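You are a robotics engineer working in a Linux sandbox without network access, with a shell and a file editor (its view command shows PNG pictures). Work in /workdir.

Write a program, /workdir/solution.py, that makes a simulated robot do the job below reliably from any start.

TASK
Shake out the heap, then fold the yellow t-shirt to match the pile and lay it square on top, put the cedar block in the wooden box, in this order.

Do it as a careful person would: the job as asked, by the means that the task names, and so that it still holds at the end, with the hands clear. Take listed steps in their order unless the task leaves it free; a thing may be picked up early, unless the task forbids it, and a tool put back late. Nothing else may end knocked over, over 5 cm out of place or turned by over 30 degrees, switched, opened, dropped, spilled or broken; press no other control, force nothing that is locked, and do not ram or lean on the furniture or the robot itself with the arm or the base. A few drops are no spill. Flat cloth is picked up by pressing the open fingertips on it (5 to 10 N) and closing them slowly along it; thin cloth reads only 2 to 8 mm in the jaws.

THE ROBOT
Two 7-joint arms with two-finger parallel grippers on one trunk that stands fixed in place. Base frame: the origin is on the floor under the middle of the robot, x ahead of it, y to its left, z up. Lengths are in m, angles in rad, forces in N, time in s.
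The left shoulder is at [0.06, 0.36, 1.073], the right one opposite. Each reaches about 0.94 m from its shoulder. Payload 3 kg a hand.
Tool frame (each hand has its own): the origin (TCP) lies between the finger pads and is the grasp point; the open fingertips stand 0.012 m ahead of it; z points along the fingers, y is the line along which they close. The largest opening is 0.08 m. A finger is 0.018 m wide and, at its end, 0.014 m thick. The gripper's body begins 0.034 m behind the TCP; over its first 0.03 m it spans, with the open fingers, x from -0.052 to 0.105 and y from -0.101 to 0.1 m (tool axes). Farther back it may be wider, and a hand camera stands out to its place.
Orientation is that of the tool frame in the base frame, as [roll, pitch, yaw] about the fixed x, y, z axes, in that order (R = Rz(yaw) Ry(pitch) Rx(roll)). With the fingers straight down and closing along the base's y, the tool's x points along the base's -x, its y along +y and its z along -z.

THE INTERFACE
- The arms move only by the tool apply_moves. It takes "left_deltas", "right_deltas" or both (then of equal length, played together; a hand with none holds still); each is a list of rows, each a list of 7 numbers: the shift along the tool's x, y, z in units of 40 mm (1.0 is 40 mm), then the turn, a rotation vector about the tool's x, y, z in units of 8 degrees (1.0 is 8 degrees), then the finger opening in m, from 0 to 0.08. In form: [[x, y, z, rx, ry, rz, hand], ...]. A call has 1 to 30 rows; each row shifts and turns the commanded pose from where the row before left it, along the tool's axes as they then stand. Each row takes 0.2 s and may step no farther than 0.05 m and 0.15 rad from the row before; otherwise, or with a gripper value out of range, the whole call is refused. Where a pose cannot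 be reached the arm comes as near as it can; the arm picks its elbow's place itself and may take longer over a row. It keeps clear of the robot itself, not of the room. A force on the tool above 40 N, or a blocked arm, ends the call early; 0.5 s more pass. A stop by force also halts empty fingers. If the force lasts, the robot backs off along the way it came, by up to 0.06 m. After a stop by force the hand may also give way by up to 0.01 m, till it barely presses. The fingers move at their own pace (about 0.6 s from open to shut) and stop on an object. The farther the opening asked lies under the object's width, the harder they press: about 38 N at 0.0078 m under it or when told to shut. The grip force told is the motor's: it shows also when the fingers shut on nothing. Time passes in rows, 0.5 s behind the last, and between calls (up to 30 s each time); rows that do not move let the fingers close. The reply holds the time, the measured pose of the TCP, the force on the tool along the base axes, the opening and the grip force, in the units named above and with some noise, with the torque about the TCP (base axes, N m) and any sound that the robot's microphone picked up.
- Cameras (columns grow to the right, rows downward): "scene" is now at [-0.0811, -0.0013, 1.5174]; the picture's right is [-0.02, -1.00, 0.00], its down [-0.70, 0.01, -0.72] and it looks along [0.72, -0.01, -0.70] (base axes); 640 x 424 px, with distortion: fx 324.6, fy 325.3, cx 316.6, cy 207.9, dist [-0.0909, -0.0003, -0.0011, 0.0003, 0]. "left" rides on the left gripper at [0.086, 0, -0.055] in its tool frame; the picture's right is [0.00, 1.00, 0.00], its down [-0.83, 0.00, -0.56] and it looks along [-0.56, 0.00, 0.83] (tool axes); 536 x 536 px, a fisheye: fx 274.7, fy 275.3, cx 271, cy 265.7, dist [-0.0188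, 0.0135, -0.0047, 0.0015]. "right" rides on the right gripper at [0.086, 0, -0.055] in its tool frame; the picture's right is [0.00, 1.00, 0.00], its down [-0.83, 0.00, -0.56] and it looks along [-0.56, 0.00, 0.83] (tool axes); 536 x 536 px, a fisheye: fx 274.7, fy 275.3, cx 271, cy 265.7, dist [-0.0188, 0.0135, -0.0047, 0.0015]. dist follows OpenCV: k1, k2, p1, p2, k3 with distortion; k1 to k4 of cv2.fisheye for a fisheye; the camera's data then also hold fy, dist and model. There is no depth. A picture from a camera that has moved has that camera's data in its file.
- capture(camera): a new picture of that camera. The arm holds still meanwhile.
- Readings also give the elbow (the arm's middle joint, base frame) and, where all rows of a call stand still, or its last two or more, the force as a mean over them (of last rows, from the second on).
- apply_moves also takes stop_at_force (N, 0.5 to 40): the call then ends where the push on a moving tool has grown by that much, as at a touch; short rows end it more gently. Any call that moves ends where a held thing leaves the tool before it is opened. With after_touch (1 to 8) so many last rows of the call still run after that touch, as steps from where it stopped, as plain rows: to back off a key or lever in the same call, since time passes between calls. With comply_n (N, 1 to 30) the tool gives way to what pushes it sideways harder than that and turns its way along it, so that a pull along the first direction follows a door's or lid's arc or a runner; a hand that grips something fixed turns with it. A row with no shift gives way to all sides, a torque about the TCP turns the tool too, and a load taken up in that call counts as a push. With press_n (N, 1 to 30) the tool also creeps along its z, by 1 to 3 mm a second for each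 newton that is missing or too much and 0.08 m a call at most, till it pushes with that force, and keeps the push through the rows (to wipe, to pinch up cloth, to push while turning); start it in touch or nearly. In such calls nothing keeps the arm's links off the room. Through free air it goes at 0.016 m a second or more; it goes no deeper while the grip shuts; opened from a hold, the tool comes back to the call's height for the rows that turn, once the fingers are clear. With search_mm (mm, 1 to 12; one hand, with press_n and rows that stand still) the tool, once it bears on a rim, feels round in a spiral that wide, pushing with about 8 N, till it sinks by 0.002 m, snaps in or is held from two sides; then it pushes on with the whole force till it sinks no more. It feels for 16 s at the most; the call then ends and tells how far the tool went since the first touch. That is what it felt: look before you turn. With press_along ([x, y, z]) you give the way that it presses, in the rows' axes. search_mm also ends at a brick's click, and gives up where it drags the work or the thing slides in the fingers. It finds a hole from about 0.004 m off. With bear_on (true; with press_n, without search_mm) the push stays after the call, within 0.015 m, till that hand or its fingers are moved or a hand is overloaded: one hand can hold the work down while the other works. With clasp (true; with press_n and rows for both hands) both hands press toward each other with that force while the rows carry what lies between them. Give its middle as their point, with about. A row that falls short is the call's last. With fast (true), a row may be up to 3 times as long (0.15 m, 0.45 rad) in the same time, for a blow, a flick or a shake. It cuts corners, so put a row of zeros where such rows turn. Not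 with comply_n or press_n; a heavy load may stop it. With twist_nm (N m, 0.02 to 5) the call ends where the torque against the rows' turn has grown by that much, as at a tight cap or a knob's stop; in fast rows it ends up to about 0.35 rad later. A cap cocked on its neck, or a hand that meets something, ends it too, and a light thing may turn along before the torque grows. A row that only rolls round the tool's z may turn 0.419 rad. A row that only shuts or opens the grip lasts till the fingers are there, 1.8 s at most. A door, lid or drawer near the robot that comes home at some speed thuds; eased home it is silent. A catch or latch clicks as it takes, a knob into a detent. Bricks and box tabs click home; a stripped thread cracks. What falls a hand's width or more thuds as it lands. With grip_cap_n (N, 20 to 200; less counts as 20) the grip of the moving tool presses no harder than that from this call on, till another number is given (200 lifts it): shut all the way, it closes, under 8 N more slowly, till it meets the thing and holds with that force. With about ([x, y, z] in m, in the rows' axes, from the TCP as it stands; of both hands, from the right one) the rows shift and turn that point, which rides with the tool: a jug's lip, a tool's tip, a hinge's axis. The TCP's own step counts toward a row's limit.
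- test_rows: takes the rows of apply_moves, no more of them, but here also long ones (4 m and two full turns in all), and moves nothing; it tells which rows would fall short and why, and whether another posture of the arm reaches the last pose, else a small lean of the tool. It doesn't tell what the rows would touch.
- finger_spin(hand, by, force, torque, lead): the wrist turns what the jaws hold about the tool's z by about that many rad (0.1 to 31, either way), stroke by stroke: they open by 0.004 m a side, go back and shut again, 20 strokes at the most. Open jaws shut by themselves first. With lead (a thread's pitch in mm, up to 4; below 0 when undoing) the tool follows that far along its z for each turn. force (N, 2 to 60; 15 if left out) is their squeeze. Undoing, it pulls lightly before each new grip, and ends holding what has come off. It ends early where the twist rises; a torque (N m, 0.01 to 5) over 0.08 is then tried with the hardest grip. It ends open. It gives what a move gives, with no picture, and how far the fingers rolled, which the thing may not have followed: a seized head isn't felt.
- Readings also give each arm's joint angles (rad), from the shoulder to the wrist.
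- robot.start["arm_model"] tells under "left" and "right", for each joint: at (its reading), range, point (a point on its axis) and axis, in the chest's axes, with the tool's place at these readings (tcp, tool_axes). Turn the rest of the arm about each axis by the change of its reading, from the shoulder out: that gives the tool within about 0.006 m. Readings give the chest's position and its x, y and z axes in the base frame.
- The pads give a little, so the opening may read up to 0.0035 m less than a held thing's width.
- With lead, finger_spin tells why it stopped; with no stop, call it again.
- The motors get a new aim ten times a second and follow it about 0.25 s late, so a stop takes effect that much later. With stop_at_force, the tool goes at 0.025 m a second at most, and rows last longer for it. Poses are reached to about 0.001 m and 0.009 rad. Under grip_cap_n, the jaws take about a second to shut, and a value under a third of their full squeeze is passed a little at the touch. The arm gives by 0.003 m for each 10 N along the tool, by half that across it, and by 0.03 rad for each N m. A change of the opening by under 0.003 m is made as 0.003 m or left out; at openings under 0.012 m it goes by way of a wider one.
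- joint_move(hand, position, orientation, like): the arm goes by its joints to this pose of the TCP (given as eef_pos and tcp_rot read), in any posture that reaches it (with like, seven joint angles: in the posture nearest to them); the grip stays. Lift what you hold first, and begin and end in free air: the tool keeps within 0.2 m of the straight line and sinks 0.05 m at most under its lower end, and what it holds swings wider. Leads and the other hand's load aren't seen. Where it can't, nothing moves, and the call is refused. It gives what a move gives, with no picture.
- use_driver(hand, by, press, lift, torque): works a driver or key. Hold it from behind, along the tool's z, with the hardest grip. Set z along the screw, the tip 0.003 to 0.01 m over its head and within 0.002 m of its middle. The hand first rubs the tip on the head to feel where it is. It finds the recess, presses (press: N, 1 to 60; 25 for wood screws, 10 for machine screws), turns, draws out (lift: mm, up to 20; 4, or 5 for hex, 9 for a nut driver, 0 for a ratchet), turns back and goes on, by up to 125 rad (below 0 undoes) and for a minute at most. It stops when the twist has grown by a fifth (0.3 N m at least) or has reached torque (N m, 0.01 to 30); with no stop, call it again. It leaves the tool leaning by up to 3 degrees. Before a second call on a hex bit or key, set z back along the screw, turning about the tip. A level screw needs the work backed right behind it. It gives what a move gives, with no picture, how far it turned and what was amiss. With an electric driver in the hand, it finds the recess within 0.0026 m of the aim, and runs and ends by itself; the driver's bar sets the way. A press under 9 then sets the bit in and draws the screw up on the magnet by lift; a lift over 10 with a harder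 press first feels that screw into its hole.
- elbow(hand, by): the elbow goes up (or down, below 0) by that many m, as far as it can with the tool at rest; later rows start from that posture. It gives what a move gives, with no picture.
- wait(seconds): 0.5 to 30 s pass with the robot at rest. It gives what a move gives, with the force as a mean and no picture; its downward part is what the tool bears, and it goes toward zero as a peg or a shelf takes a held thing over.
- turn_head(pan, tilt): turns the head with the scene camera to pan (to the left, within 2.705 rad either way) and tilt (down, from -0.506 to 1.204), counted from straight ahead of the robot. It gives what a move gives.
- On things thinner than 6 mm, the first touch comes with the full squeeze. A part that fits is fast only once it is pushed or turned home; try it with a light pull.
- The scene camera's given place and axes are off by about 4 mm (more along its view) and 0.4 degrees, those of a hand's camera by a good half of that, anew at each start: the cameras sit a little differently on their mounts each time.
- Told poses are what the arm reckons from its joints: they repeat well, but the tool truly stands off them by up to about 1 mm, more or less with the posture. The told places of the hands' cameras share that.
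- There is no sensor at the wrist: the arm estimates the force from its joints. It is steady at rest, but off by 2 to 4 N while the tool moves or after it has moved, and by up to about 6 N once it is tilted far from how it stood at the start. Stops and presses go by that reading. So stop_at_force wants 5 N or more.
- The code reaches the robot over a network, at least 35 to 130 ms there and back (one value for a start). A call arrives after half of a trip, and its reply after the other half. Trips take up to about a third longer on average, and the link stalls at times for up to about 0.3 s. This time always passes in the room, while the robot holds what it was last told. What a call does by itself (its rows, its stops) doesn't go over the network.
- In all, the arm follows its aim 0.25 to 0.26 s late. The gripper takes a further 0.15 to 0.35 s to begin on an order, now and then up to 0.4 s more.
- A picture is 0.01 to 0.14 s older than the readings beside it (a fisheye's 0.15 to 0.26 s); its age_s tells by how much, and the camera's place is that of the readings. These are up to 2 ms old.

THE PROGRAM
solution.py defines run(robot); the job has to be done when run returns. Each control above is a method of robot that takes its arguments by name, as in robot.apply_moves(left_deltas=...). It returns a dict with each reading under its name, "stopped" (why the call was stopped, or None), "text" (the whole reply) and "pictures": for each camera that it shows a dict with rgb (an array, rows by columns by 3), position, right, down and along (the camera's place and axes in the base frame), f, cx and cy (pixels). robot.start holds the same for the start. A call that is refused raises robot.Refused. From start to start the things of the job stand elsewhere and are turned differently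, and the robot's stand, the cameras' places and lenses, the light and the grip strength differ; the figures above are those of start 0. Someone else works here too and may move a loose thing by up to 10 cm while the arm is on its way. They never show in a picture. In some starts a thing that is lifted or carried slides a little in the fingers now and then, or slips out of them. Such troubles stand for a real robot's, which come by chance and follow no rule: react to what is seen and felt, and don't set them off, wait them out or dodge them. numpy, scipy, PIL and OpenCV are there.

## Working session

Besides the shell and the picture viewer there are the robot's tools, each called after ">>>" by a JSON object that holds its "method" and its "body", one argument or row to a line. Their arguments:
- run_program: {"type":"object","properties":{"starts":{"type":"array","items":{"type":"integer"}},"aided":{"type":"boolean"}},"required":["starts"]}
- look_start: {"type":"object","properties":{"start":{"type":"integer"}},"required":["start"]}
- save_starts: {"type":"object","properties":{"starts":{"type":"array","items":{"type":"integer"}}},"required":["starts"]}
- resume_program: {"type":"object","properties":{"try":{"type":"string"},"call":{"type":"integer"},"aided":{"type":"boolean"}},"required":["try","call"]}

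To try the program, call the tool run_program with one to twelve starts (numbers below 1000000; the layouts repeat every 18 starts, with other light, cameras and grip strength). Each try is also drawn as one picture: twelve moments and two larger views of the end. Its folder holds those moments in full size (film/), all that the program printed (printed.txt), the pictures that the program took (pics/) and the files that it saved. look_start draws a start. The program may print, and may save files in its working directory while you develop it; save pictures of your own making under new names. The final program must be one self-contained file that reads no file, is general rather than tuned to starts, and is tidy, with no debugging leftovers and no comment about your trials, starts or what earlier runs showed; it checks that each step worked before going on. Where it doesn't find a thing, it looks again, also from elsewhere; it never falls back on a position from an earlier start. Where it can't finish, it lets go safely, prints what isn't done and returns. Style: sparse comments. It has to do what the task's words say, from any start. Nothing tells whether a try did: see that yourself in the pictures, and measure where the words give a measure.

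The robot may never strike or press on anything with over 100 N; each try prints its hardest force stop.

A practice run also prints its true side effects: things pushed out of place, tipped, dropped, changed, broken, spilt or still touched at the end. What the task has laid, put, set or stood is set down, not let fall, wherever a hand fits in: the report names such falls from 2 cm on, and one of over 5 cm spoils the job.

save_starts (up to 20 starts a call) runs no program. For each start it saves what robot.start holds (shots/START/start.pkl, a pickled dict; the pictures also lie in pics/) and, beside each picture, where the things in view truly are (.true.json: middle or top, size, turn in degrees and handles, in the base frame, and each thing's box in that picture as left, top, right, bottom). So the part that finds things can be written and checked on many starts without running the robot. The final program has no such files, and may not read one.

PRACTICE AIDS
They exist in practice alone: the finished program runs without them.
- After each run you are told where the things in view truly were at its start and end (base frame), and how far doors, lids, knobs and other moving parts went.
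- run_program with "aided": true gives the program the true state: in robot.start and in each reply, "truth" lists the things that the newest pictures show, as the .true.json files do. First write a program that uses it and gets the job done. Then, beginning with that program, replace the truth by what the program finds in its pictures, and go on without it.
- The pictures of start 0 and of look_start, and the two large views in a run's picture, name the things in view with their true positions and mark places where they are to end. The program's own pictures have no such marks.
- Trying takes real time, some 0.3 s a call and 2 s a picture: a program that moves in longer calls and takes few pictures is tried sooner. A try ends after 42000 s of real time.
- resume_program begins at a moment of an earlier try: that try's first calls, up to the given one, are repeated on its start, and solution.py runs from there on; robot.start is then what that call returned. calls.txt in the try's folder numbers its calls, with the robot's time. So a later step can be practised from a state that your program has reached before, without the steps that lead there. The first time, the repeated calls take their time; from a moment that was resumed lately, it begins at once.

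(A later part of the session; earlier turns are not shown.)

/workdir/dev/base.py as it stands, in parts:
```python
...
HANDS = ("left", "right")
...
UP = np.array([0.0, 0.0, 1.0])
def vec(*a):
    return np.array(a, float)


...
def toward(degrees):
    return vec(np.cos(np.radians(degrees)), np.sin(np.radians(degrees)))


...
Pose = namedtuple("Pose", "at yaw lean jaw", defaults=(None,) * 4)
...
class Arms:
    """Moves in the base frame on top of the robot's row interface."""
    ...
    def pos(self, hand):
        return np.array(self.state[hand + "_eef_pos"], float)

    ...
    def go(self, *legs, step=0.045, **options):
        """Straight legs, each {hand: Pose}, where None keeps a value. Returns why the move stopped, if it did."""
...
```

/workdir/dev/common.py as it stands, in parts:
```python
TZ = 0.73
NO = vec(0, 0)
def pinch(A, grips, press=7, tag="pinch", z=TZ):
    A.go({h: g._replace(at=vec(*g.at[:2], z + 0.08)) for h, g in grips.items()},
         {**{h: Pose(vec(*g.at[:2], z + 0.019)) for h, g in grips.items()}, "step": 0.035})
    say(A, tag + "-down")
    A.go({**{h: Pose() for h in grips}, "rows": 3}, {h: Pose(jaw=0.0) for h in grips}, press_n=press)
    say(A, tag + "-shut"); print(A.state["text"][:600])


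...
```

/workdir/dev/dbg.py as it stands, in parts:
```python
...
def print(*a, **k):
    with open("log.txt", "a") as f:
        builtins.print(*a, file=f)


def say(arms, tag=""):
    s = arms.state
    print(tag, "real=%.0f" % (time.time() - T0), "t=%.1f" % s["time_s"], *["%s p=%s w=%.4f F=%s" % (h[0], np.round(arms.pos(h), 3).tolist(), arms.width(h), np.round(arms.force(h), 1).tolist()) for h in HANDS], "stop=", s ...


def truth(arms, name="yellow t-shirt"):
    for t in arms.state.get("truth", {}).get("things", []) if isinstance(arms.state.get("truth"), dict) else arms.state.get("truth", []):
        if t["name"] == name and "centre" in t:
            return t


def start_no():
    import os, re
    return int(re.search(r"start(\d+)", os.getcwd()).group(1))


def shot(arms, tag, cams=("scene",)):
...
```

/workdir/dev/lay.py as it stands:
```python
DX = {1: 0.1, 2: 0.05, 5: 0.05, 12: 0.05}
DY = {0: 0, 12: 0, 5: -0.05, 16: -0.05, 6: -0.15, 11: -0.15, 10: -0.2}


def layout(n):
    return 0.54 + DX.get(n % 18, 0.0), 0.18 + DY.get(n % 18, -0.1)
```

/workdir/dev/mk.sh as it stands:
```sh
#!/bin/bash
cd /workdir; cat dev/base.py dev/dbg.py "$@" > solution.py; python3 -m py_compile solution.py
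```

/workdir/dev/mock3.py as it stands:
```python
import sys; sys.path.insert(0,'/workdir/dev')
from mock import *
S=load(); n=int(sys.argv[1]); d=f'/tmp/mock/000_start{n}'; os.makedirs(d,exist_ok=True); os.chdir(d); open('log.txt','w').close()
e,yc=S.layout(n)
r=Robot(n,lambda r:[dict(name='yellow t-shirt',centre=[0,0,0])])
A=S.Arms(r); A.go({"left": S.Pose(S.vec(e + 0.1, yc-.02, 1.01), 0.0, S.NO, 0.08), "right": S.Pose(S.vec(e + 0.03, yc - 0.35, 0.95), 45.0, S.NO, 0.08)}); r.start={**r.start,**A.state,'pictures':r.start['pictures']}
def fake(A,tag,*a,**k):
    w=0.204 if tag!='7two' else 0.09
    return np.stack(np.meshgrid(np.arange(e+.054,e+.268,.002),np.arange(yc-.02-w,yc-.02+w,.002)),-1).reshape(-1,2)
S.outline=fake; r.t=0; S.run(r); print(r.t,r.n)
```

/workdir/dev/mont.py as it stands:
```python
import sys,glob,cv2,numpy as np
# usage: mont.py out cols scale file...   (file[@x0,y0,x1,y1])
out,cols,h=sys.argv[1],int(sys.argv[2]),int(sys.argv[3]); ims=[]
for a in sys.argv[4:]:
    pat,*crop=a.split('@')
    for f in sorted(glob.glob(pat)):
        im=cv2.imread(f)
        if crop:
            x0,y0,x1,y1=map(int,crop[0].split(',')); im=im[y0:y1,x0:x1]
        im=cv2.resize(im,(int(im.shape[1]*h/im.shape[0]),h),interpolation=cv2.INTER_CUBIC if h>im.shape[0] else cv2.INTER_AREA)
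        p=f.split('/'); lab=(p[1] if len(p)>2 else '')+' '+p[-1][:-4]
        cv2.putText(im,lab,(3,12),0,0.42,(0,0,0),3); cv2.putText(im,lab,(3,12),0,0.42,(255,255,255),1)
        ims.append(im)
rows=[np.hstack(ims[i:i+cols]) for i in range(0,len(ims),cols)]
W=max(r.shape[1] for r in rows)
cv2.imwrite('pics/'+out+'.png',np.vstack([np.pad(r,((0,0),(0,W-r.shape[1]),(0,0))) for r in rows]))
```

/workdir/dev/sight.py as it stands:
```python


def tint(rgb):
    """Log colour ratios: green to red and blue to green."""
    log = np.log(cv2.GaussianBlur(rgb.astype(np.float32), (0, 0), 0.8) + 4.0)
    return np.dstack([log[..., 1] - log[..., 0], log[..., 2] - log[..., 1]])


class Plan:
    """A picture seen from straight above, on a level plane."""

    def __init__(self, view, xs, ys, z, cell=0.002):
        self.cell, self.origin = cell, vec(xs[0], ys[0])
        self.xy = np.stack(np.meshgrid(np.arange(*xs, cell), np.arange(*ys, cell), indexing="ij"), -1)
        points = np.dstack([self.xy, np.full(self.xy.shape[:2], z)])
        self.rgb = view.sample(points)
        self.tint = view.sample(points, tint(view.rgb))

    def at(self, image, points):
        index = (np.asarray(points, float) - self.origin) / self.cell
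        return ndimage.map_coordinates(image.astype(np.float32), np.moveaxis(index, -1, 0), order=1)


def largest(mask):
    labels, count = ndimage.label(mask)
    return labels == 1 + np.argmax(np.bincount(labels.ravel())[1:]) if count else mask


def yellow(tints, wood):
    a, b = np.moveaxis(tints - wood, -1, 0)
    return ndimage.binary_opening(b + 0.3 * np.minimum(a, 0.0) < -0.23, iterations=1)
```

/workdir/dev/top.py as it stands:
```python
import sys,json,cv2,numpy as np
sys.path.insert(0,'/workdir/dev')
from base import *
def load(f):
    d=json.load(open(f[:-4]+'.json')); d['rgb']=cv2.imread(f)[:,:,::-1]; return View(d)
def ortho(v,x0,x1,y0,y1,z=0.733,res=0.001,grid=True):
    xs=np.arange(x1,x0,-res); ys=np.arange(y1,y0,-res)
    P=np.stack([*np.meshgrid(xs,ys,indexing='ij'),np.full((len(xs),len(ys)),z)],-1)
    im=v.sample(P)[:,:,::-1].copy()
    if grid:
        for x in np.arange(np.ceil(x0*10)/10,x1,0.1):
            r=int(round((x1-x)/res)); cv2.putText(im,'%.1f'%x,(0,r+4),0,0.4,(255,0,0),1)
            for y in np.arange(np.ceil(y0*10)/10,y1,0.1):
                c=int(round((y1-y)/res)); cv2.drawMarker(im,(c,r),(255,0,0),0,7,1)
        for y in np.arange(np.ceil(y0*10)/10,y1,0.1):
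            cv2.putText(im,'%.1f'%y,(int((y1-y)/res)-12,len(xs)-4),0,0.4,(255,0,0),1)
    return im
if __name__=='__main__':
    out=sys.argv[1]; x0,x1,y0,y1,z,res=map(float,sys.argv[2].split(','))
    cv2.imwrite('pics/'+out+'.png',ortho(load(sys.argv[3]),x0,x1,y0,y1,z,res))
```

```bash
cd /workdir; R=runs/011_start16; grep -v '^left_\|^right_\|^time_s' $R/log.txt | cut -c1-260; python3 dev/top.py t_0 0.52,0.9,-0.12,0.34,0.74,0.001 $R/v_5half_left.png; python3 dev/top.py t_a 0.52,0.9,-0.08,0.3,0.75,0.001 $R/v_7two_left.png; python3 dev/top.py t_b 0.55,0.93,-0.44,-0.06,0.79,0.001 $R/v_9placed_right.png; python3 dev/mont.py m 3 400 pics/t_0.png pics/t_a.png $R/v_8lift_left.png@200,80,400,330 $R/v_9mid_left.png@150,80,400,330 $R/v_9down_left.png@130,50,380,300 pics/t_b.png
```

```text
  outline 5half x 0.58 0.802 y -0.094 0.32 area 0.0742
pinch-down real=407 t=65.1 l p=[0.684, 0.3, 0.749] w=0.0301 F=[1.0, -0.1, 0.2] r p=[0.683, -0.082, 0.748] w=0.0304 F=[1.8, -0.7, -1.2] stop= None
pinch-shut real=563 t=71.3 l p=[0.684, 0.299, 0.746] w=0.0045 F=[0.5, 0.3, 7.2] r p=[0.684, -0.084, 0.745] w=0.0042 F=[1.8, -0.5, 7.0] stop= None
  outline 7two x 0.584 0.804 y 0.012 0.21 area 0.0394
  # 7two {'own_corners': [[0.78, 0.054, 0.746], [0.769, 0.153, 0.738], [0.676, 0.161, 0.752], [0.686, 0.078, 0.766]], 'neck': [0.795, 0.11, 0.732], 'lies_open': 0.27, 'top_z': 0.793}
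pinch-down real=878 t=91.1 l p=[0.621, 0.416, 0.95] w=0.0800 F=[0.0, -2.1, -2.2] r p=[0.596, 0.114, 0.752] w=0.0499 F=[0.0, 0.9, 1.3] stop= None
pinch-shut real=933 t=93.9 l p=[0.621, 0.416, 0.95] w=0.0800 F=[0.0, -2.1, -2.3] r p=[0.599, 0.115, 0.745] w=0.0038 F=[-1.2, 0.8, 5.9] stop= None
  # 8lift {'own_corners': [[0.755, 0.103, 0.739], [0.788, 0.156, 0.752], [0.72, 0.163, 0.74], [0.727, 0.036, 0.731]], 'neck': [0.835, 0.148, 0.755], 'lies_open': 0.14, 'top_z': 0.973}
  # 9over {'own_corners': [[0.893, -0.215, 0.821], [0.828, -0.236, 0.82], [0.874, -0.281, 0.803], [0.851, -0.151, 0.784]], 'neck': [0.801, -0.237, 0.821], 'lies_open': 0.13, 'top_z': 1.043}
  # 9mid {'own_corners': [[0.882, -0.21, 0.787], [0.82, -0.239, 0.778], [0.866, -0.284, 0.775], [0.847, -0.15, 0.739]], 'neck': [0.801, -0.229, 0.778], 'lies_open': 0.18, 'top_z': 0.945}
  # 9down {'own_corners': [[0.838, -0.197, 0.792], [0.819, -0.241, 0.789], [0.85, -0.323, 0.756], [0.852, -0.152, 0.751]], 'neck': [0.797, -0.229, 0.778], 'lies_open': 0.28, 'top_z': 0.845}
  # 9placed {'own_corners': [[0.839, -0.197, 0.787], [0.819, -0.241, 0.787], [0.85, -0.322, 0.756], [0.851, -0.153, 0.748]], 'neck': [0.797, -0.229, 0.778], 'lies_open': 0.28, 'top_z': 0.842}
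{'name': 'yellow t-shirt', 'centre': [0.76, -0.232, 0.797], 'corners': [[0.849, -0.14, 0.762], [0.633, -0.204, 0.803], [0.713, -0.356, 0.77], [0.857, -0.323, 0.758]], 'top_z': 0.842, 'own_corners': [[0.839, -0.197, 0.787], [0.819, -0.241, 0.787], [0.85, -0.322
```

View /workdir/pics/m.png

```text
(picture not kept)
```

```bash
cd /workdir
tail -34 runs/011_start16/calls.txt | tr '\n' ';'
cat > dev/p4.py <<'E'


def release(A, hands=HANDS, jaw=0.03):
    A.go({**{h: Pose(jaw=jaw) for h in hands}, "rows": 3})


def run(robot):
    A = Arms(robot)
    edge, yc = layout(start_no())
    pile = dict(centre=[0.732, -0.227, 0.766], yaw=-86.0)
    x, y = 0.69, 0.02
    A.go({"left": Pose(vec(0.56, 0.38, 0.93), -70.0, 62 * toward(-70)), "right": Pose(vec(x - 0.05, y - 0.1, 0.9), 0.0)}, step=0.09, fast=True)
    pinch(A, {"right": Pose(vec(x, y + 0.012), 0.0, vec(0, 14), 0.048)}, 9, z=TZ + 0.006)
    P = A.pos("right")
    A.go({"right": Pose(P + vec(0, 0.012, 0.05))}, {"right": Pose(P + vec(0, 0.06, 0.13), lean=NO)})
    shot(A, "8part", ("left",))
    A.go({"right": Pose(P + vec(0, 0.14, 0.2))}, {"right": Pose(P + vec(0, 0.14, 0.33))})
    shot(A, "8lift", ("scene", "left"))
    c, way = np.array(pile["centre"]), vec(*toward(pile["yaw"] + 180), 0)
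    top = vec(c[0], c[1], 0.777)
    A.go({"right": Pose(top + 0.018 * way + 0.32 * UP, pile["yaw"] + 90), "left": Pose(vec(0.52, 0.15, 0.97), -55.0, 62 * toward(-55))})
    shot(A, "9over", ("scene", "left"))
    A.go({"right": Pose(top + 0.018 * way + 0.285 * UP)}, {"right": Pose(top - 0.095 * way + 0.19 * UP)}, step=0.03)
    shot(A, "9mid", ("left",))
    A.go({"right": Pose(top + 0.0 * way + 0.125 * UP, lean=-15 * way[:2])}, {"right": Pose(top + 0.08 * way + 0.035 * UP, lean=-35 * way[:2])}, step=0.03)
    shot(A, "9down", ("left",))
    release(A, ["right"], 0.035)
    A.go({"right": Pose(A.pos("right") + 0.04 * way + 0.04 * UP)}, {"right": Pose(top + vec(-0.04, 0, 0.25), 0.0, NO, 0.08), "left": Pose(vec(0.55, 0.3, 1.0))}, step=0.09, fast=True)
    shot(A, "9placed", ("right", "scene"))
    print(truth(A))
    A.go({"right": Pose(top + 0.07 * UP)})
    A.go({"right": Pose(top + 0.035 * UP)}, step=0.02)
    A.go({"right": Pose(), "rows": 3}, {"right": Pose(top + vec(0.03, 0, 0.035), 12.0)}, press_n=4, step=0.015)
    say(A, "slid")
    A.go({"right": Pose(top + vec(0.03, 0, 0.1))}, {"right": Pose(top + vec(-0.04, 0, 0.25), 0.0, NO, 0.08)}, step=0.09, fast=True)
    shot(A, "9slid", ("right",))
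    print(truth(A), truth(A, "folded green t-shirt"))
E
dev/mk.sh dev/lay.py dev/sight.py dev/common.py dev/p4.py; sed -i 's/A=S.Arms(r); A.go(S.pair(e-0.14,yc-0.02,.765,0.141,(-90.,90.),S.NO,0.0))/A=S.Arms(r); A.go({"left": S.Pose(S.vec(e + 0.1, yc-.02, 1.01), 0.0, S.NO, 0.08), "right": S.Pose(S.vec(e + 0.03, yc - 0.35, 0.95), 45.0, S.NO, 0.08)})/' dev/mock3.py; python3 dev/mock3.py 16
```

```text
27 53.7 s capture;28 57.1 s apply_moves;29 58.3 s apply_moves;30 60.8 s apply_moves;31 60.9 s capture;32 65.1 s apply_moves;33 71.3 s apply_moves;34 74.3 s apply_moves;35 75.5 s apply_moves;36 77.0 s apply_moves;37 79.4 s apply_moves;38 80.6 s apply_moves;39 81.5 s apply_moves;40 84.1 s apply_moves;41 85.5 s apply_moves;42 85.6 s capture;43 85.8 s capture;44 88.5 s apply_moves;45 91.1 s apply_moves;46 93.9 s apply_moves;47 96.3 s apply_moves;48 96.4 s capture;49 96.5 s capture;50 103.3 s apply_moves;51 103.4 s capture;52 103.5 s capture;53 105.5 s apply_moves;54 105.6 s capture;55 109.1 s apply_moves;56 109.2 s capture;57 110.4 s apply_moves;58 112.8 s apply_moves;59 112.9 s capture;60 113.0 s capture;21.599999999999998 15
```

>>> {"method": "resume_program", "body": {
  "try": "011_start16",
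  "call": 43,
  "aided": true
}}

```text
start 16: the program ran to its end; ended at 112 s after 24 calls; force stops 0; side effects: none; picture: runs/012_start16/film.png
truly, at the start (base frame, m): yellow t-shirt middle [0.699, 0.227, 0.762], its own corners (two of the hem, then the upper outer ends) [[0.695, 0.306, 0.731], [0.704, 0.234, 0.731], [0.601, 0.178, 0.731], [0.776, 0.282, 0.731]], the middle of its top edge [0.677, 0.143, 0.735], 20% lying open; cedar block middle [0.629, -0.475, 0.74], turned -77.0 degrees; wooden box top [0.74, -0.26, 0.735], turned -88.0 degrees; folded green t-shirt middle [0.732, -0.227, 0.766], turned -86.0 degrees; folded blue t-shirt middle [0.745, -0.233, 0.745], turned -89.0 degrees; wooden box middle [0.74, -0.26, 0.75], turned -88.0 degrees
truly, at the end (base frame, m): yellow t-shirt middle [0.735, -0.216, 0.796], its own corners (two of the hem, then the upper outer ends) [[0.819, -0.169, 0.778], [0.803, -0.218, 0.78], [0.738, -0.169, 0.778], [0.75, -0.225, 0.806]], the middle of its top edge [0.813, -0.244, 0.783], 21% lying open; cedar block middle [0.629, -0.475, 0.74], turned -77.0 degrees; folded green t-shirt middle [0.732, -0.227, 0.766], turned -86.0 degrees; folded blue t-shirt middle [0.745, -0.233, 0.745], turned -89.0 degrees; wooden box middle [0.74, -0.26, 0.75], turned -88.0 degrees; pink basket middle [0.756, 0.515, 0.772], turned 3.0 degrees
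```

```bash
cd /workdir; R=runs/012_start16; grep -v '^left_\|^right_\|^time_s' $R/log.txt | cut -c1-460; python3 dev/top.py t_a 0.55,0.93,-0.44,-0.06,0.79,0.001 $R/v_9placed_right.png; python3 dev/top.py t_b 0.55,0.93,-0.44,-0.06,0.79,0.001 $R/v_9slid_right.png; python3 dev/mont.py m 4 340 $R/v_8part_left.png@140,50,420,330 $R/v_8lift_left.png@140,100,440,400 $R/v_8lift_scene.png@200,50,400,250 $R/v_9over_left.png@140,100,440,400 $R/v_9mid_left.png@150,80,400,330 $R/v_9down_left.png@130,50,380,300 pics/t_a.png pics/t_b.png
```

```text
pinch-down real=726 t=89.6 l p=[0.561, 0.382, 0.932] w=0.0800 F=[-0.5, -1.4, -2.4] r p=[0.691, 0.032, 0.756] w=0.0477 F=[0.6, -0.1, 1.1] stop= None
pinch-shut real=817 t=91.6 l p=[0.56, 0.382, 0.932] w=0.0800 F=[-0.5, -1.3, -2.5] r p=[0.691, 0.036, 0.75] w=0.0083 F=[-0.4, 2.1, 9.1] stop= None
  # 8part {'own_corners': [[0.778, 0.095, 0.832], [0.766, 0.128, 0.746], [0.681, 0.171, 0.755], [0.686, 0.134, 0.839]], 'neck': [0.789, 0.092, 0.776], 'lies_open': 0.19, 'top_z': 0.885}
  # 8lift {'own_corners': [[0.781, 0.164, 1.052], [0.792, 0.151, 0.847], [0.715, 0.179, 0.753], [0.73, 0.22, 0.981]], 'neck': [0.766, 0.111, 0.989], 'lies_open': 0.11, 'top_z': 1.098}
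  # 9over {'own_corners': [[0.817, -0.209, 1.047], [0.804, -0.202, 0.846], [0.738, -0.17, 0.783], [0.742, -0.17, 0.985]], 'neck': [0.807, -0.257, 0.988], 'lies_open': 0.11, 'top_z': 1.104}
  # 9mid {'own_corners': [[0.821, -0.318, 0.917], [0.8, -0.216, 0.785], [0.735, -0.174, 0.785], [0.749, -0.266, 0.864]], 'neck': [0.804, -0.34, 0.849], 'lies_open': 0.17, 'top_z': 0.976}
  # 9down {'own_corners': [[0.813, -0.17, 0.778], [0.8, -0.218, 0.782], [0.736, -0.168, 0.777], [0.743, -0.223, 0.805]], 'neck': [0.81, -0.249, 0.799], 'lies_open': 0.2, 'top_z': 0.843}
  # 9placed {'own_corners': [[0.814, -0.171, 0.778], [0.8, -0.218, 0.782], [0.736, -0.169, 0.778], [0.743, -0.225, 0.806]], 'neck': [0.811, -0.251, 0.795], 'lies_open': 0.21, 'top_z': 0.843}
{'name': 'yellow t-shirt', 'centre': [0.728, -0.216, 0.799], 'corners': [[0.817, -0.13, 0.786], [0.629, -0.166, 0.803], [0.675, -0.32, 0.802], [0.811, -0.307, 0.799]], 'top_z': 0.843, 'own_corners': [[0.814, -0.171, 0.778], [0.8, -0.218, 0.782], [0.736, -0.169, 0.778], [0.743, -0.225, 0.806]], 'lies_open': 0.21, 'neck': [0.811, -0.251, 0.795]}
slid real=1303 t=110.1 l p=[0.551, 0.3, 1.0] w=0.0800 F=[0.5, -0.7, -0.9] r p=[0.762, -0.227, 0.808] w=0.0800 F=[-1.7, -0.6, -0.7] stop= None
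  # 9slid {'own_corners': [[0.819, -0.169, 0.778], [0.803, -0.218, 0.78], [0.738, -0.169, 0.778], [0.75, -0.225, 0.806]], 'neck': [0.813, -0.244, 0.783], 'lies_open': 0.21, 'top_z': 0.833}
{'name': 'yellow t-shirt', 'centre': [0.735, -0.216, 0.796], 'corners': [[0.821, -0.125, 0.781], [0.63, -0.171, 0.797], [0.68, -0.322, 0.8], [0.82, -0.3, 0.78]], 'top_z': 0.833, 'own_corners': [[0.819, -0.169, 0.778], [0.803, -0.218, 0.78], [0.738, -0.169, 0.778], [0.75, -0.225, 0.806]], 'lies_open': 0.21, 'neck': [0.813, -0.244, 0.783]} {'name': 'folded green t-shirt', 'centre': [0.732, -0.227, 0.766], 'size': [0.189, 0.229, 0.021], 'yaw': -86.0, 'tilt': 
```

View /workdir/pics/m.png

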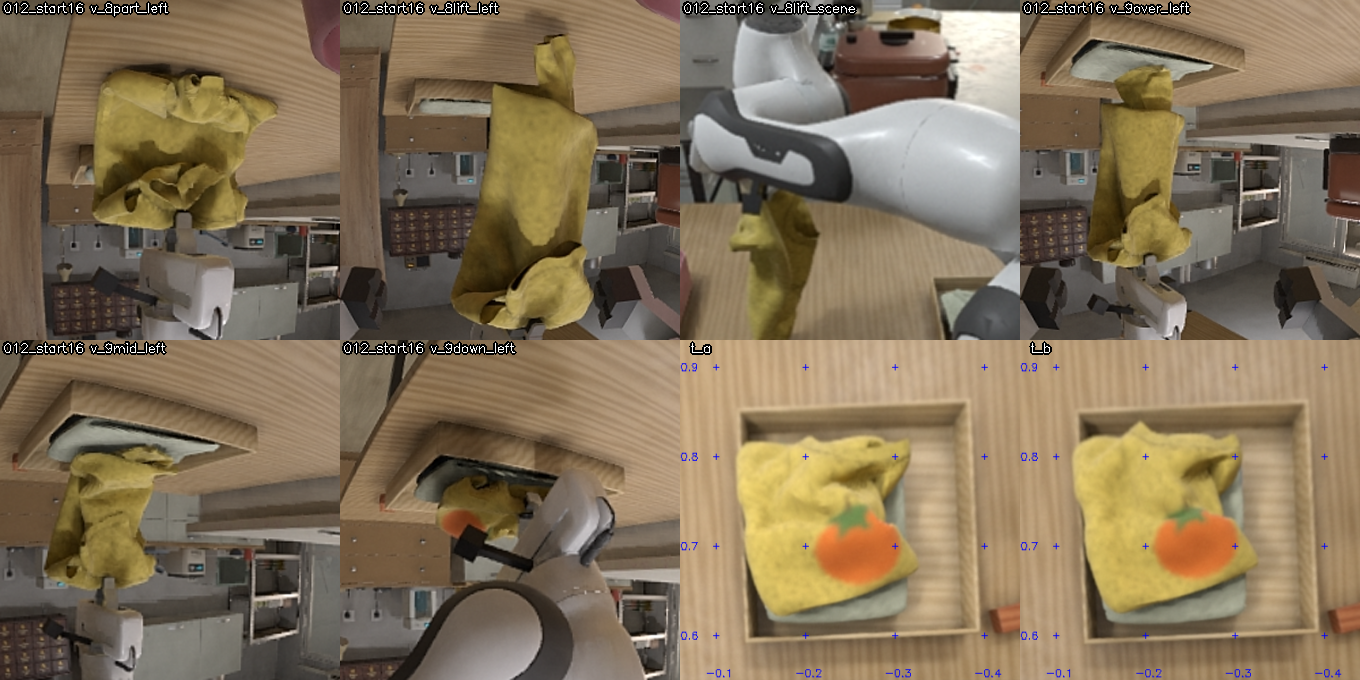

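```bash
cd /workdir
python3 - <<'E'
s=open('dev/p4.py').read()
a=s.index('    A.go({"right": Pose(P + vec(0, 0.012')
b=s.index('    release(A, ["right"], 0.035)')
s=s[:a]+'''    c, way = np.array(pile["centre"]), vec(*toward(pile["yaw"] + 180), 0)
    top = vec(c[0], c[1], 0.777)
    hinge = top - 0.105 * way
    A.go({"right": Pose(P + vec(0, 0.0, 0.05))}, {"right": Pose(P + vec(0.01, -0.04, 0.10))},
         {"right": Pose(top + 0.0 * way + 0.10 * UP, pile["yaw"] + 90), "left": Pose(vec(0.54, 0.2, 0.97), -60.0, 62 * toward(-60))})
    shot(A, "8part", ("left",))
    A.go({"right": Pose(hinge - 0.135 * way + 0.12 * UP), "left": Pose(vec(0.52, 0.05, 0.99), -55.0, 62 * toward(-55))})
    shot(A, "8lift", ("scene", "left"))
    A.go({"right": Pose(hinge - 0.08 * way + 0.16 * UP)}, {"right": Pose(hinge + 0.0 * way + 0.178 * UP, lean=NO)}, step=0.04)
    shot(A, "9over", ("scene", "left"))
    A.go({"right": Pose(hinge + 0.08 * way + 0.16 * UP, lean=-10 * way[:2]), "left": Pose(vec(0.50, 0.18, 0.99))}, {"right": Pose(hinge + 0.14 * way + 0.115 * UP, lean=-22 * way[:2])}, step=0.04)
    shot(A, "9mid", ("left",))
    A.go({"right": Pose(hinge + 0.18 * way + 0.035 * UP, lean=-38 * way[:2])}, step=0.03)
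    shot(A, "9down", ("left",))
'''+s[b:]
s=s.replace('''    A.go({"right": Pose(top + 0.035 * UP)}, step=0.02)
    A.go({"right": Pose(), "rows": 3}, {"right": Pose(top + vec(0.03, 0, 0.035), 12.0)}, press_n=4, step=0.015)''','''    A.go({"right": Pose(top + 0.035 * UP)}, step=0.02)
    A.go({"right": Pose(top + 0.015 * UP)}, stop_at_force=5)
    say(A, "pressed")
    A.go({"right": Pose(A.pos("right") + vec(-0.025, 0, 0.0), 12.0)}, step=0.012)''').replace("top + vec(0.03, 0, 0.1)","top + vec(-0.025, 0, 0.1)")
open('dev/p4.py','w').write(s)
E
dev/mk.sh dev/lay.py dev/sight.py dev/common.py dev/p4.py; python3 dev/mock3.py 16
```

```text
20.5 16
```

>>> {"method": "resume_program", "body": {
  "try": "011_start16",
  "call": 43,
  "aided": true
}}

```text
start 16: the program ran to its end; ended at 115 s after 25 calls; force stops 0; side effects: none; picture: runs/013_start16/film.png
truly, at the start (base frame, m): yellow t-shirt middle [0.699, 0.227, 0.762], its own corners (two of the hem, then the upper outer ends) [[0.695, 0.306, 0.731], [0.704, 0.234, 0.731], [0.601, 0.178, 0.731], [0.776, 0.282, 0.731]], the middle of its top edge [0.677, 0.143, 0.735], 20% lying open; cedar block middle [0.629, -0.475, 0.74], turned -77.0 degrees; wooden box top [0.74, -0.26, 0.735], turned -88.0 degrees; folded green t-shirt middle [0.732, -0.227, 0.766], turned -86.0 degrees; folded blue t-shirt middle [0.745, -0.233, 0.745], turned -89.0 degrees; wooden box middle [0.74, -0.26, 0.75], turned -88.0 degrees
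truly, at the end (base frame, m): yellow t-shirt middle [0.711, -0.244, 0.786], its own corners (two of the hem, then the upper outer ends) [[0.775, -0.145, 0.778], [0.836, -0.316, 0.769], [0.755, -0.241, 0.781], [0.71, -0.183, 0.777]], the middle of its top edge [0.816, -0.223, 0.778], 31% lying open; cedar block middle [0.629, -0.475, 0.74], turned -77.0 degrees; folded green t-shirt middle [0.732, -0.227, 0.766], turned -86.0 degrees; folded blue t-shirt middle [0.745, -0.233, 0.745], turned -89.0 degrees; wooden box middle [0.74, -0.26, 0.75], turned -88.0 degrees; pink basket middle [0.756, 0.515, 0.772], turned 3.0 degrees
```

```bash
cd /workdir; R=runs/013_start16; grep -v '^left_\|^right_\|^time_s' $R/log.txt | cut -c1-300; python3 dev/top.py t_a 0.55,0.93,-0.44,-0.06,0.79,0.001 $R/v_9placed_right.png; python3 dev/top.py t_b 0.55,0.93,-0.44,-0.06,0.79,0.001 $R/v_9slid_right.png; python3 dev/mont.py m 4 340 $R/v_8part_left.png@140,50,420,330 $R/v_8lift_left.png@140,60,400,320 $R/v_9over_left.png@140,60,400,320 $R/v_9over_scene.png@280,80,480,280 $R/v_9mid_left.png@150,80,400,330 $R/v_9down_left.png@130,50,380,300 pics/t_a.png pics/t_b.png
```

```text
pinch-down real=16 t=89.6 l p=[0.561, 0.382, 0.932] w=0.0800 F=[-0.5, -1.4, -2.4] r p=[0.691, 0.032, 0.756] w=0.0477 F=[0.6, -0.1, 1.1] stop= None
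pinch-shut real=63 t=91.6 l p=[0.56, 0.382, 0.932] w=0.0800 F=[-0.5, -1.3, -2.5] r p=[0.691, 0.036, 0.75] w=0.0083 F=[-0.4, 2.1, 9.1] stop= None
  # 8part {'own_corners': [[0.818, -0.221, 0.831], [0.819, -0.058, 0.746], [0.715, -0.064, 0.739], [0.744, -0.146, 0.795]], 'neck': [0.831, -0.182, 0.791], 'lies_open': 0.29, 'top_z': 0.883}
  # 8lift {'own_corners': [[0.833, -0.465, 0.853], [0.839, -0.335, 0.775], [0.754, -0.235, 0.784], [0.759, -0.401, 0.802]], 'neck': [0.847, -0.438, 0.802], 'lies_open': 0.31, 'top_z': 0.907}
  # 9over {'own_corners': [[0.823, -0.336, 0.907], [0.838, -0.333, 0.771], [0.755, -0.239, 0.784], [0.747, -0.29, 0.849]], 'neck': [0.828, -0.37, 0.852], 'lies_open': 0.15, 'top_z': 0.965}
  # 9mid {'own_corners': [[0.809, -0.169, 0.839], [0.837, -0.316, 0.77], [0.755, -0.239, 0.784], [0.728, -0.178, 0.779]], 'neck': [0.829, -0.239, 0.799], 'lies_open': 0.26, 'top_z': 0.9}
  # 9down {'own_corners': [[0.807, -0.146, 0.778], [0.837, -0.319, 0.768], [0.757, -0.239, 0.784], [0.729, -0.179, 0.777]], 'neck': [0.832, -0.235, 0.778], 'lies_open': 0.29, 'top_z': 0.822}
  # 9placed {'own_corners': [[0.807, -0.147, 0.778], [0.837, -0.318, 0.768], [0.758, -0.24, 0.783], [0.729, -0.179, 0.778]], 'neck': [0.834, -0.236, 0.778], 'lies_open': 0.29, 'top_z': 0.827}
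{'name': 'yellow t-shirt', 'centre': [0.728, -0.242, 0.789], 'corners': [[0.808, -0.131, 0.785], [0.63, -0.156, 0.786], [0.636, -0.351, 0.781], [0.839, -0.337, 0.767]], 'top_z': 0.827, 'own_corners': [[0.807, -0.147, 0.778], [0.837, -0.318, 0.768], [0.758, -0.24, 0.783], [0.729, -0.179, 0.778]], 'li
pressed real=754 t=112.7 l p=[0.55, 0.301, 1.0] w=0.0800 F=[1.1, -1.0, -2.3] r p=[0.732, -0.227, 0.801] w=0.0800 F=[-0.7, -1.5, 1.9] stop= stopped in row 1 (right hand): the force on the tool changed by as much as was asked; the commanded pose now lies on the row's line, as far along as the tool got
slid real=807 t=114.0 l p=[0.55, 0.3, 1.0] w=0.0800 F=[1.0, -0.7, -2.6] r p=[0.706, -0.227, 0.801] w=0.0800 F=[2.9, -0.7, -0.1] stop= None
  # 9slid {'own_corners': [[0.775, -0.145, 0.778], [0.836, -0.316, 0.769], [0.755, -0.241, 0.781], [0.71, -0.183, 0.777]], 'neck': [0.816, -0.223, 0.778], 'lies_open': 0.31, 'top_z': 0.82}
{'name': 'yellow t-shirt', 'centre': [0.711, -0.244, 0.786], 'corners': [[0.766, -0.112, 0.781], [0.604, -0.164, 0.785], [0.636, -0.359, 0.767], [0.837, -0.332, 0.765]], 'top_z': 0.82, 'own_corners': [[0.775, -0.145, 0.778], [0.836, -0.316, 0.769], [0.755, -0.241, 0.781], [0.71, -0.183, 0.777]], 'li
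```

View /workdir/pics/m.png

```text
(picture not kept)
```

```bash
cd /workdir
ls runs/008_start16/; grep -h "1hang" runs/008_start*/log.txt | cut -c1-220; python3 dev/mont.py m 6 330 "runs/008_start*/v_1hang0_scene.png@190,0,410,330" 
```

```text
calls.txt
film
film.png
log.txt
pics
printed.txt
solution.py
v_0heap_left.json
v_0heap_left.png
v_1hang0_right.json
v_1hang0_right.png
v_1hang0_scene.json
v_1hang0_scene.png
v_2spread_scene.json
v_2spread_scene.png
v_3hh_scene.json
v_3hh_scene.png
v_3hhlaid_right.json
v_3hhlaid_right.png
v_3hhlaid_scene.json
v_3hhlaid_scene.png
v_3ss_left.json
v_3ss_left.png
v_3ss_scene.json
v_3ss_scene.png
v_4side_scene.json
v_4side_scene.png
v_4sideshaken_scene.json
v_4sideshaken_scene.png
v_5out_scene.json
v_5out_scene.png
v_6fliphang_scene.json
v_6fliphang_scene.png
v_6flipped_left.json
v_6flipped_left.png
v_6flipped_scene.json
v_6flipped_scene.png
v_6side_left.json
v_6side_left.png
v_6side_scene.json
v_6side_scene.png
v_7jhang_scene.json
v_7jhang_scene.png
v_7jturn_scene.json
v_7jturn_scene.png
v_7strip_left.json
v_7strip_left.png
v_7strip_scene.json
v_7strip_scene.png
v_8lift_scene.json
v_8lift_scene.png
v_8package_left.json
v_8package_left.png
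v_8package_scene.json
v_8package_scene.png
v_8turned_scene.json
v_8turned_scene.png
v_9over_right.json
v_9over_right.png
v_9over_scene.json
v_9over_scene.png
v_9placed_right.json
v_9placed_right.png
v_9placed_scene.json
v_9placed_scene.png
  # 1hang0 {'own_corners': [[0.443, 0.113, 1.233], [0.37, 0.091, 1.22], [0.384, -0.011, 1.145], [0.469, 0.061, 1.146]], 'neck': [0.425, 0.046, 1.178], 'lies_open': 0.13, 'top_z': 1.431}
  # 1hang1 {'own_corners': [[0.452, 0.001, 0.965], [0.399, -0.087, 1.123], [0.416, -0.086, 1.411], [0.436, -0.076, 1.107]], 'neck': [0.419, -0.06, 1.364], 'lies_open': 0.08, 'top_z': 1.443}
  # 1hang0 {'own_corners': [[0.476, 0.065, 0.967], [0.381, 0.054, 1.124], [0.4, 0.051, 1.405], [0.411, 0.016, 0.975]], 'neck': [0.426, 0.094, 1.186], 'lies_open': 0.1, 'top_z': 1.432}
  # 1hang0 {'own_corners': [[0.458, 0.094, 0.971], [0.388, 0.041, 1.126], [0.399, 0.051, 1.407], [0.433, -0.001, 0.978]], 'neck': [0.418, 0.092, 1.188], 'lies_open': 0.1, 'top_z': 1.431}
  # 1hang0 {'own_corners': [[0.42, 0.008, 1.213], [0.467, 0.036, 1.128], [0.434, 0.093, 1.115], [0.391, 0.042, 1.348]], 'neck': [0.4, 0.067, 1.224], 'lies_open': 0.11, 'top_z': 1.423}
  # 1hang0 {'own_corners': [[0.483, 0.042, 0.949], [0.381, 0.064, 1.102], [0.39, 0.072, 1.399], [0.385, 0.022, 0.956]], 'neck': [0.449, 0.1, 1.172], 'lies_open': 0.1, 'top_z': 1.422}
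  # 1hang0 {'own_corners': [[0.46, 0.095, 0.958], [0.383, 0.044, 1.113], [0.388, 0.069, 1.398], [0.434, 0.008, 0.965]], 'neck': [0.416, 0.09, 1.175], 'lies_open': 0.09, 'top_z': 1.428}
  # 1hang0 {'own_corners': [[0.474, 0.075, 0.971], [0.39, 0.064, 1.123], [0.397, 0.061, 1.407], [0.417, 0.014, 0.977]], 'neck': [0.439, 0.097, 1.187], 'lies_open': 0.09, 'top_z': 1.432}
  # 1hang0 {'own_corners': [[0.42, 0.006, 1.203], [0.48, 0.043, 1.14], [0.42, 0.086, 1.114], [0.389, 0.042, 1.349]], 'neck': [0.388, 0.079, 1.224], 'lies_open': 0.1, 'top_z': 1.422}
  # 1hang0 {'own_corners': [[0.398, 0.001, 1.233], [0.477, 0.018, 1.216], [0.433, 0.123, 1.152], [0.364, 0.053, 1.153]], 'neck': [0.409, 0.073, 1.192], 'lies_open': 0.13, 'top_z': 1.432}
  # 1hang1 {'own_corners': [[0.528, 0.02, 0.006], [0.575, 0.229, 0.002], [0.475, 0.331, 0.001], [0.339, 0.179, 0.042]], 'neck': [0.426, 0.25, 0.002], 'lies_open': 0.35, 'top_z': 0.052}
  # 1hang0 {'own_corners': [[0.412, 0.0, 1.202], [0.477, 0.059, 1.126], [0.44, 0.084, 1.114], [0.379, 0.047, 1.35]], 'neck': [0.392, 0.076, 1.224], 'lies_open': 0.1, 'top_z': 1.422}
  # 1hang0 {'own_corners': [[0.462, 0.091, 0.974], [0.388, 0.044, 1.127], [0.399, 0.055, 1.408], [0.434, 0.002, 0.977]], 'neck': [0.419, 0.092, 1.187], 'lies_open': 0.09, 'top_z': 1.431}
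  # 1hang0 {'own_corners': [[0.474, 0.068, 0.966], [0.382, 0.062, 1.122], [0.402, 0.061, 1.402], [0.416, 0.024, 0.975]], 'neck': [0.426, 0.102, 1.187], 'lies_open': 0.1, 'top_z': 1.433}
```

View /workdir/pics/m.png

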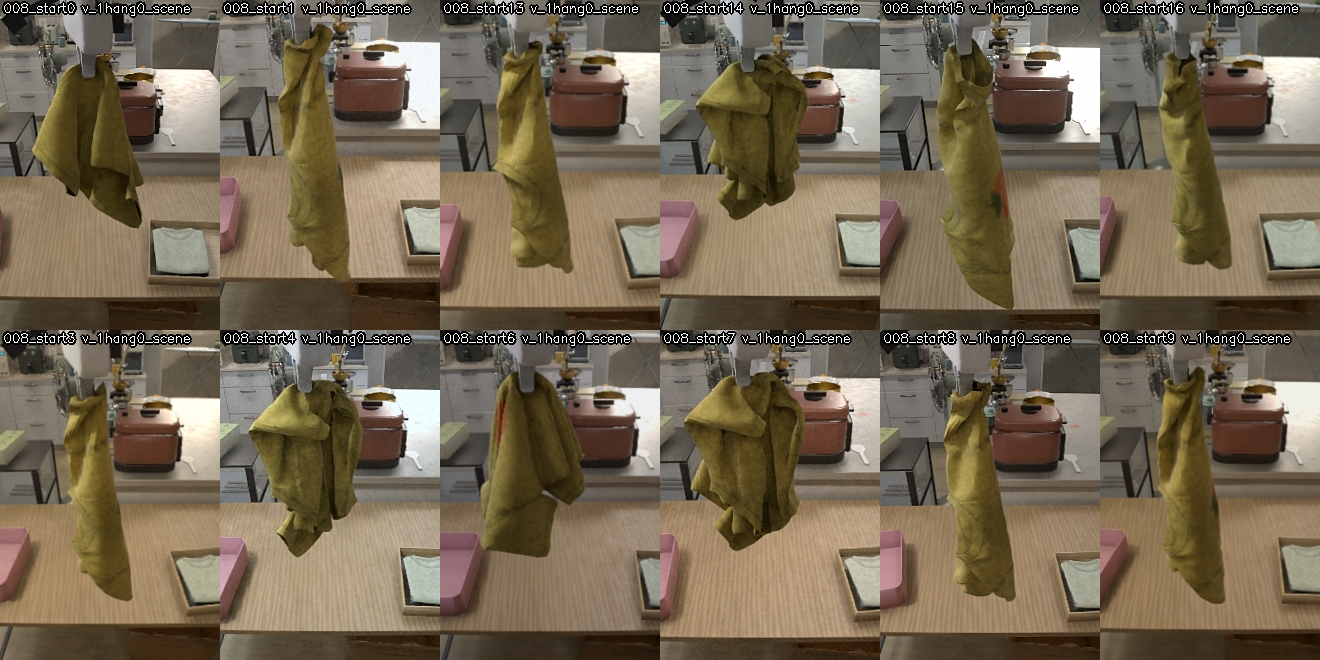

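```bash
cd /workdir; python3 dev/mont.py m 7 190 "runs/008_start[1389]/v_1hang0_right.png@100,0,440,340" "runs/008_start1[356]/v_1hang0_right.png@100,0,440,340"  "runs/008_start[1389]/v_2spread_scene.png@170,50,470,350" "runs/008_start1[356]/v_2spread_scene.png@170,50,470,350" "runs/008_start[1389]/v_3ss_left.png@70,40,470,440" "runs/008_start1[356]/v_3ss_left.png@70,40,470,440" "runs/008_start[047]/v_2spread_scene.png@170,50,470,350" "runs/008_start14/v_2spread_scene.png@170,50,470,350"  "runs/008_start1[456]/v_3hh_scene.png@170,50,470,350"; grep -h "3ss\|3hh \|2spread" runs/008_start{15,16,3,8}/log.txt | cut -c1-220
```

```text
  # 2spread {'own_corners': [[0.446, -0.094, 0.877], [0.426, 0.199, 0.859], [0.415, 0.308, 1.138], [0.451, -0.173, 1.122]], 'neck': [0.443, 0.072, 1.056], 'lies_open': 0.15, 'top_z': 1.17}
  # 3ss {'own_corners': [[0.599, -0.1, 0.732], [0.602, 0.217, 0.732], [0.749, 0.277, 0.731], [0.817, -0.171, 0.746]], 'neck': [0.782, 0.069, 0.736], 'lies_open': 0.58, 'top_z': 0.774}
  # 3hh {'own_corners': [[0.461, -0.103, 1.186], [0.461, 0.209, 1.188], [0.445, 0.218, 0.85], [0.443, -0.119, 0.847]], 'neck': [0.5, 0.055, 0.786], 'lies_open': 0.17, 'top_z': 1.204}
  # 2spread {'own_corners': [[0.448, -0.03, 0.857], [0.442, 0.27, 0.847], [0.412, 0.35, 1.133], [0.438, -0.103, 1.143]], 'neck': [0.451, 0.118, 1.056], 'lies_open': 0.17, 'top_z': 1.175}
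  # 3ss {'own_corners': [[0.593, -0.03, 0.732], [0.598, 0.284, 0.734], [0.777, 0.348, 0.731], [0.776, -0.106, 0.731]], 'neck': [0.793, 0.123, 0.736], 'lies_open': 0.58, 'top_z': 0.771}
  # 3hh {'own_corners': [[0.462, -0.048, 1.184], [0.461, 0.25, 1.187], [0.462, 0.262, 0.848], [0.458, -0.064, 0.849]], 'neck': [0.526, 0.101, 0.788], 'lies_open': 0.2, 'top_z': 1.204}
  # 2spread {'own_corners': [[0.444, -0.073, 0.866], [0.438, 0.224, 0.856], [0.414, 0.29, 1.138], [0.44, -0.148, 1.14]], 'neck': [0.448, 0.078, 1.053], 'lies_open': 0.15, 'top_z': 1.172}
  # 3ss {'own_corners': [[0.516, -0.149, 0.726], [0.675, 0.114, 0.737], [0.811, 0.095, 0.731], [0.709, -0.272, 0.899]], 'neck': [0.748, -0.119, 0.751], 'lies_open': 0.5, 'top_z': 0.931}
  # 2spread {'own_corners': [[0.445, -0.061, 0.856], [0.427, 0.233, 0.858], [0.412, 0.29, 1.141], [0.431, -0.149, 1.147]], 'neck': [0.446, 0.077, 1.054], 'lies_open': 0.16, 'top_z': 1.173}
  # 3ss {'own_corners': [[0.513, -0.138, 0.712], [0.675, 0.128, 0.738], [0.808, 0.103, 0.731], [0.702, -0.272, 0.905]], 'neck': [0.746, -0.113, 0.75], 'lies_open': 0.51, 'top_z': 0.93}
```

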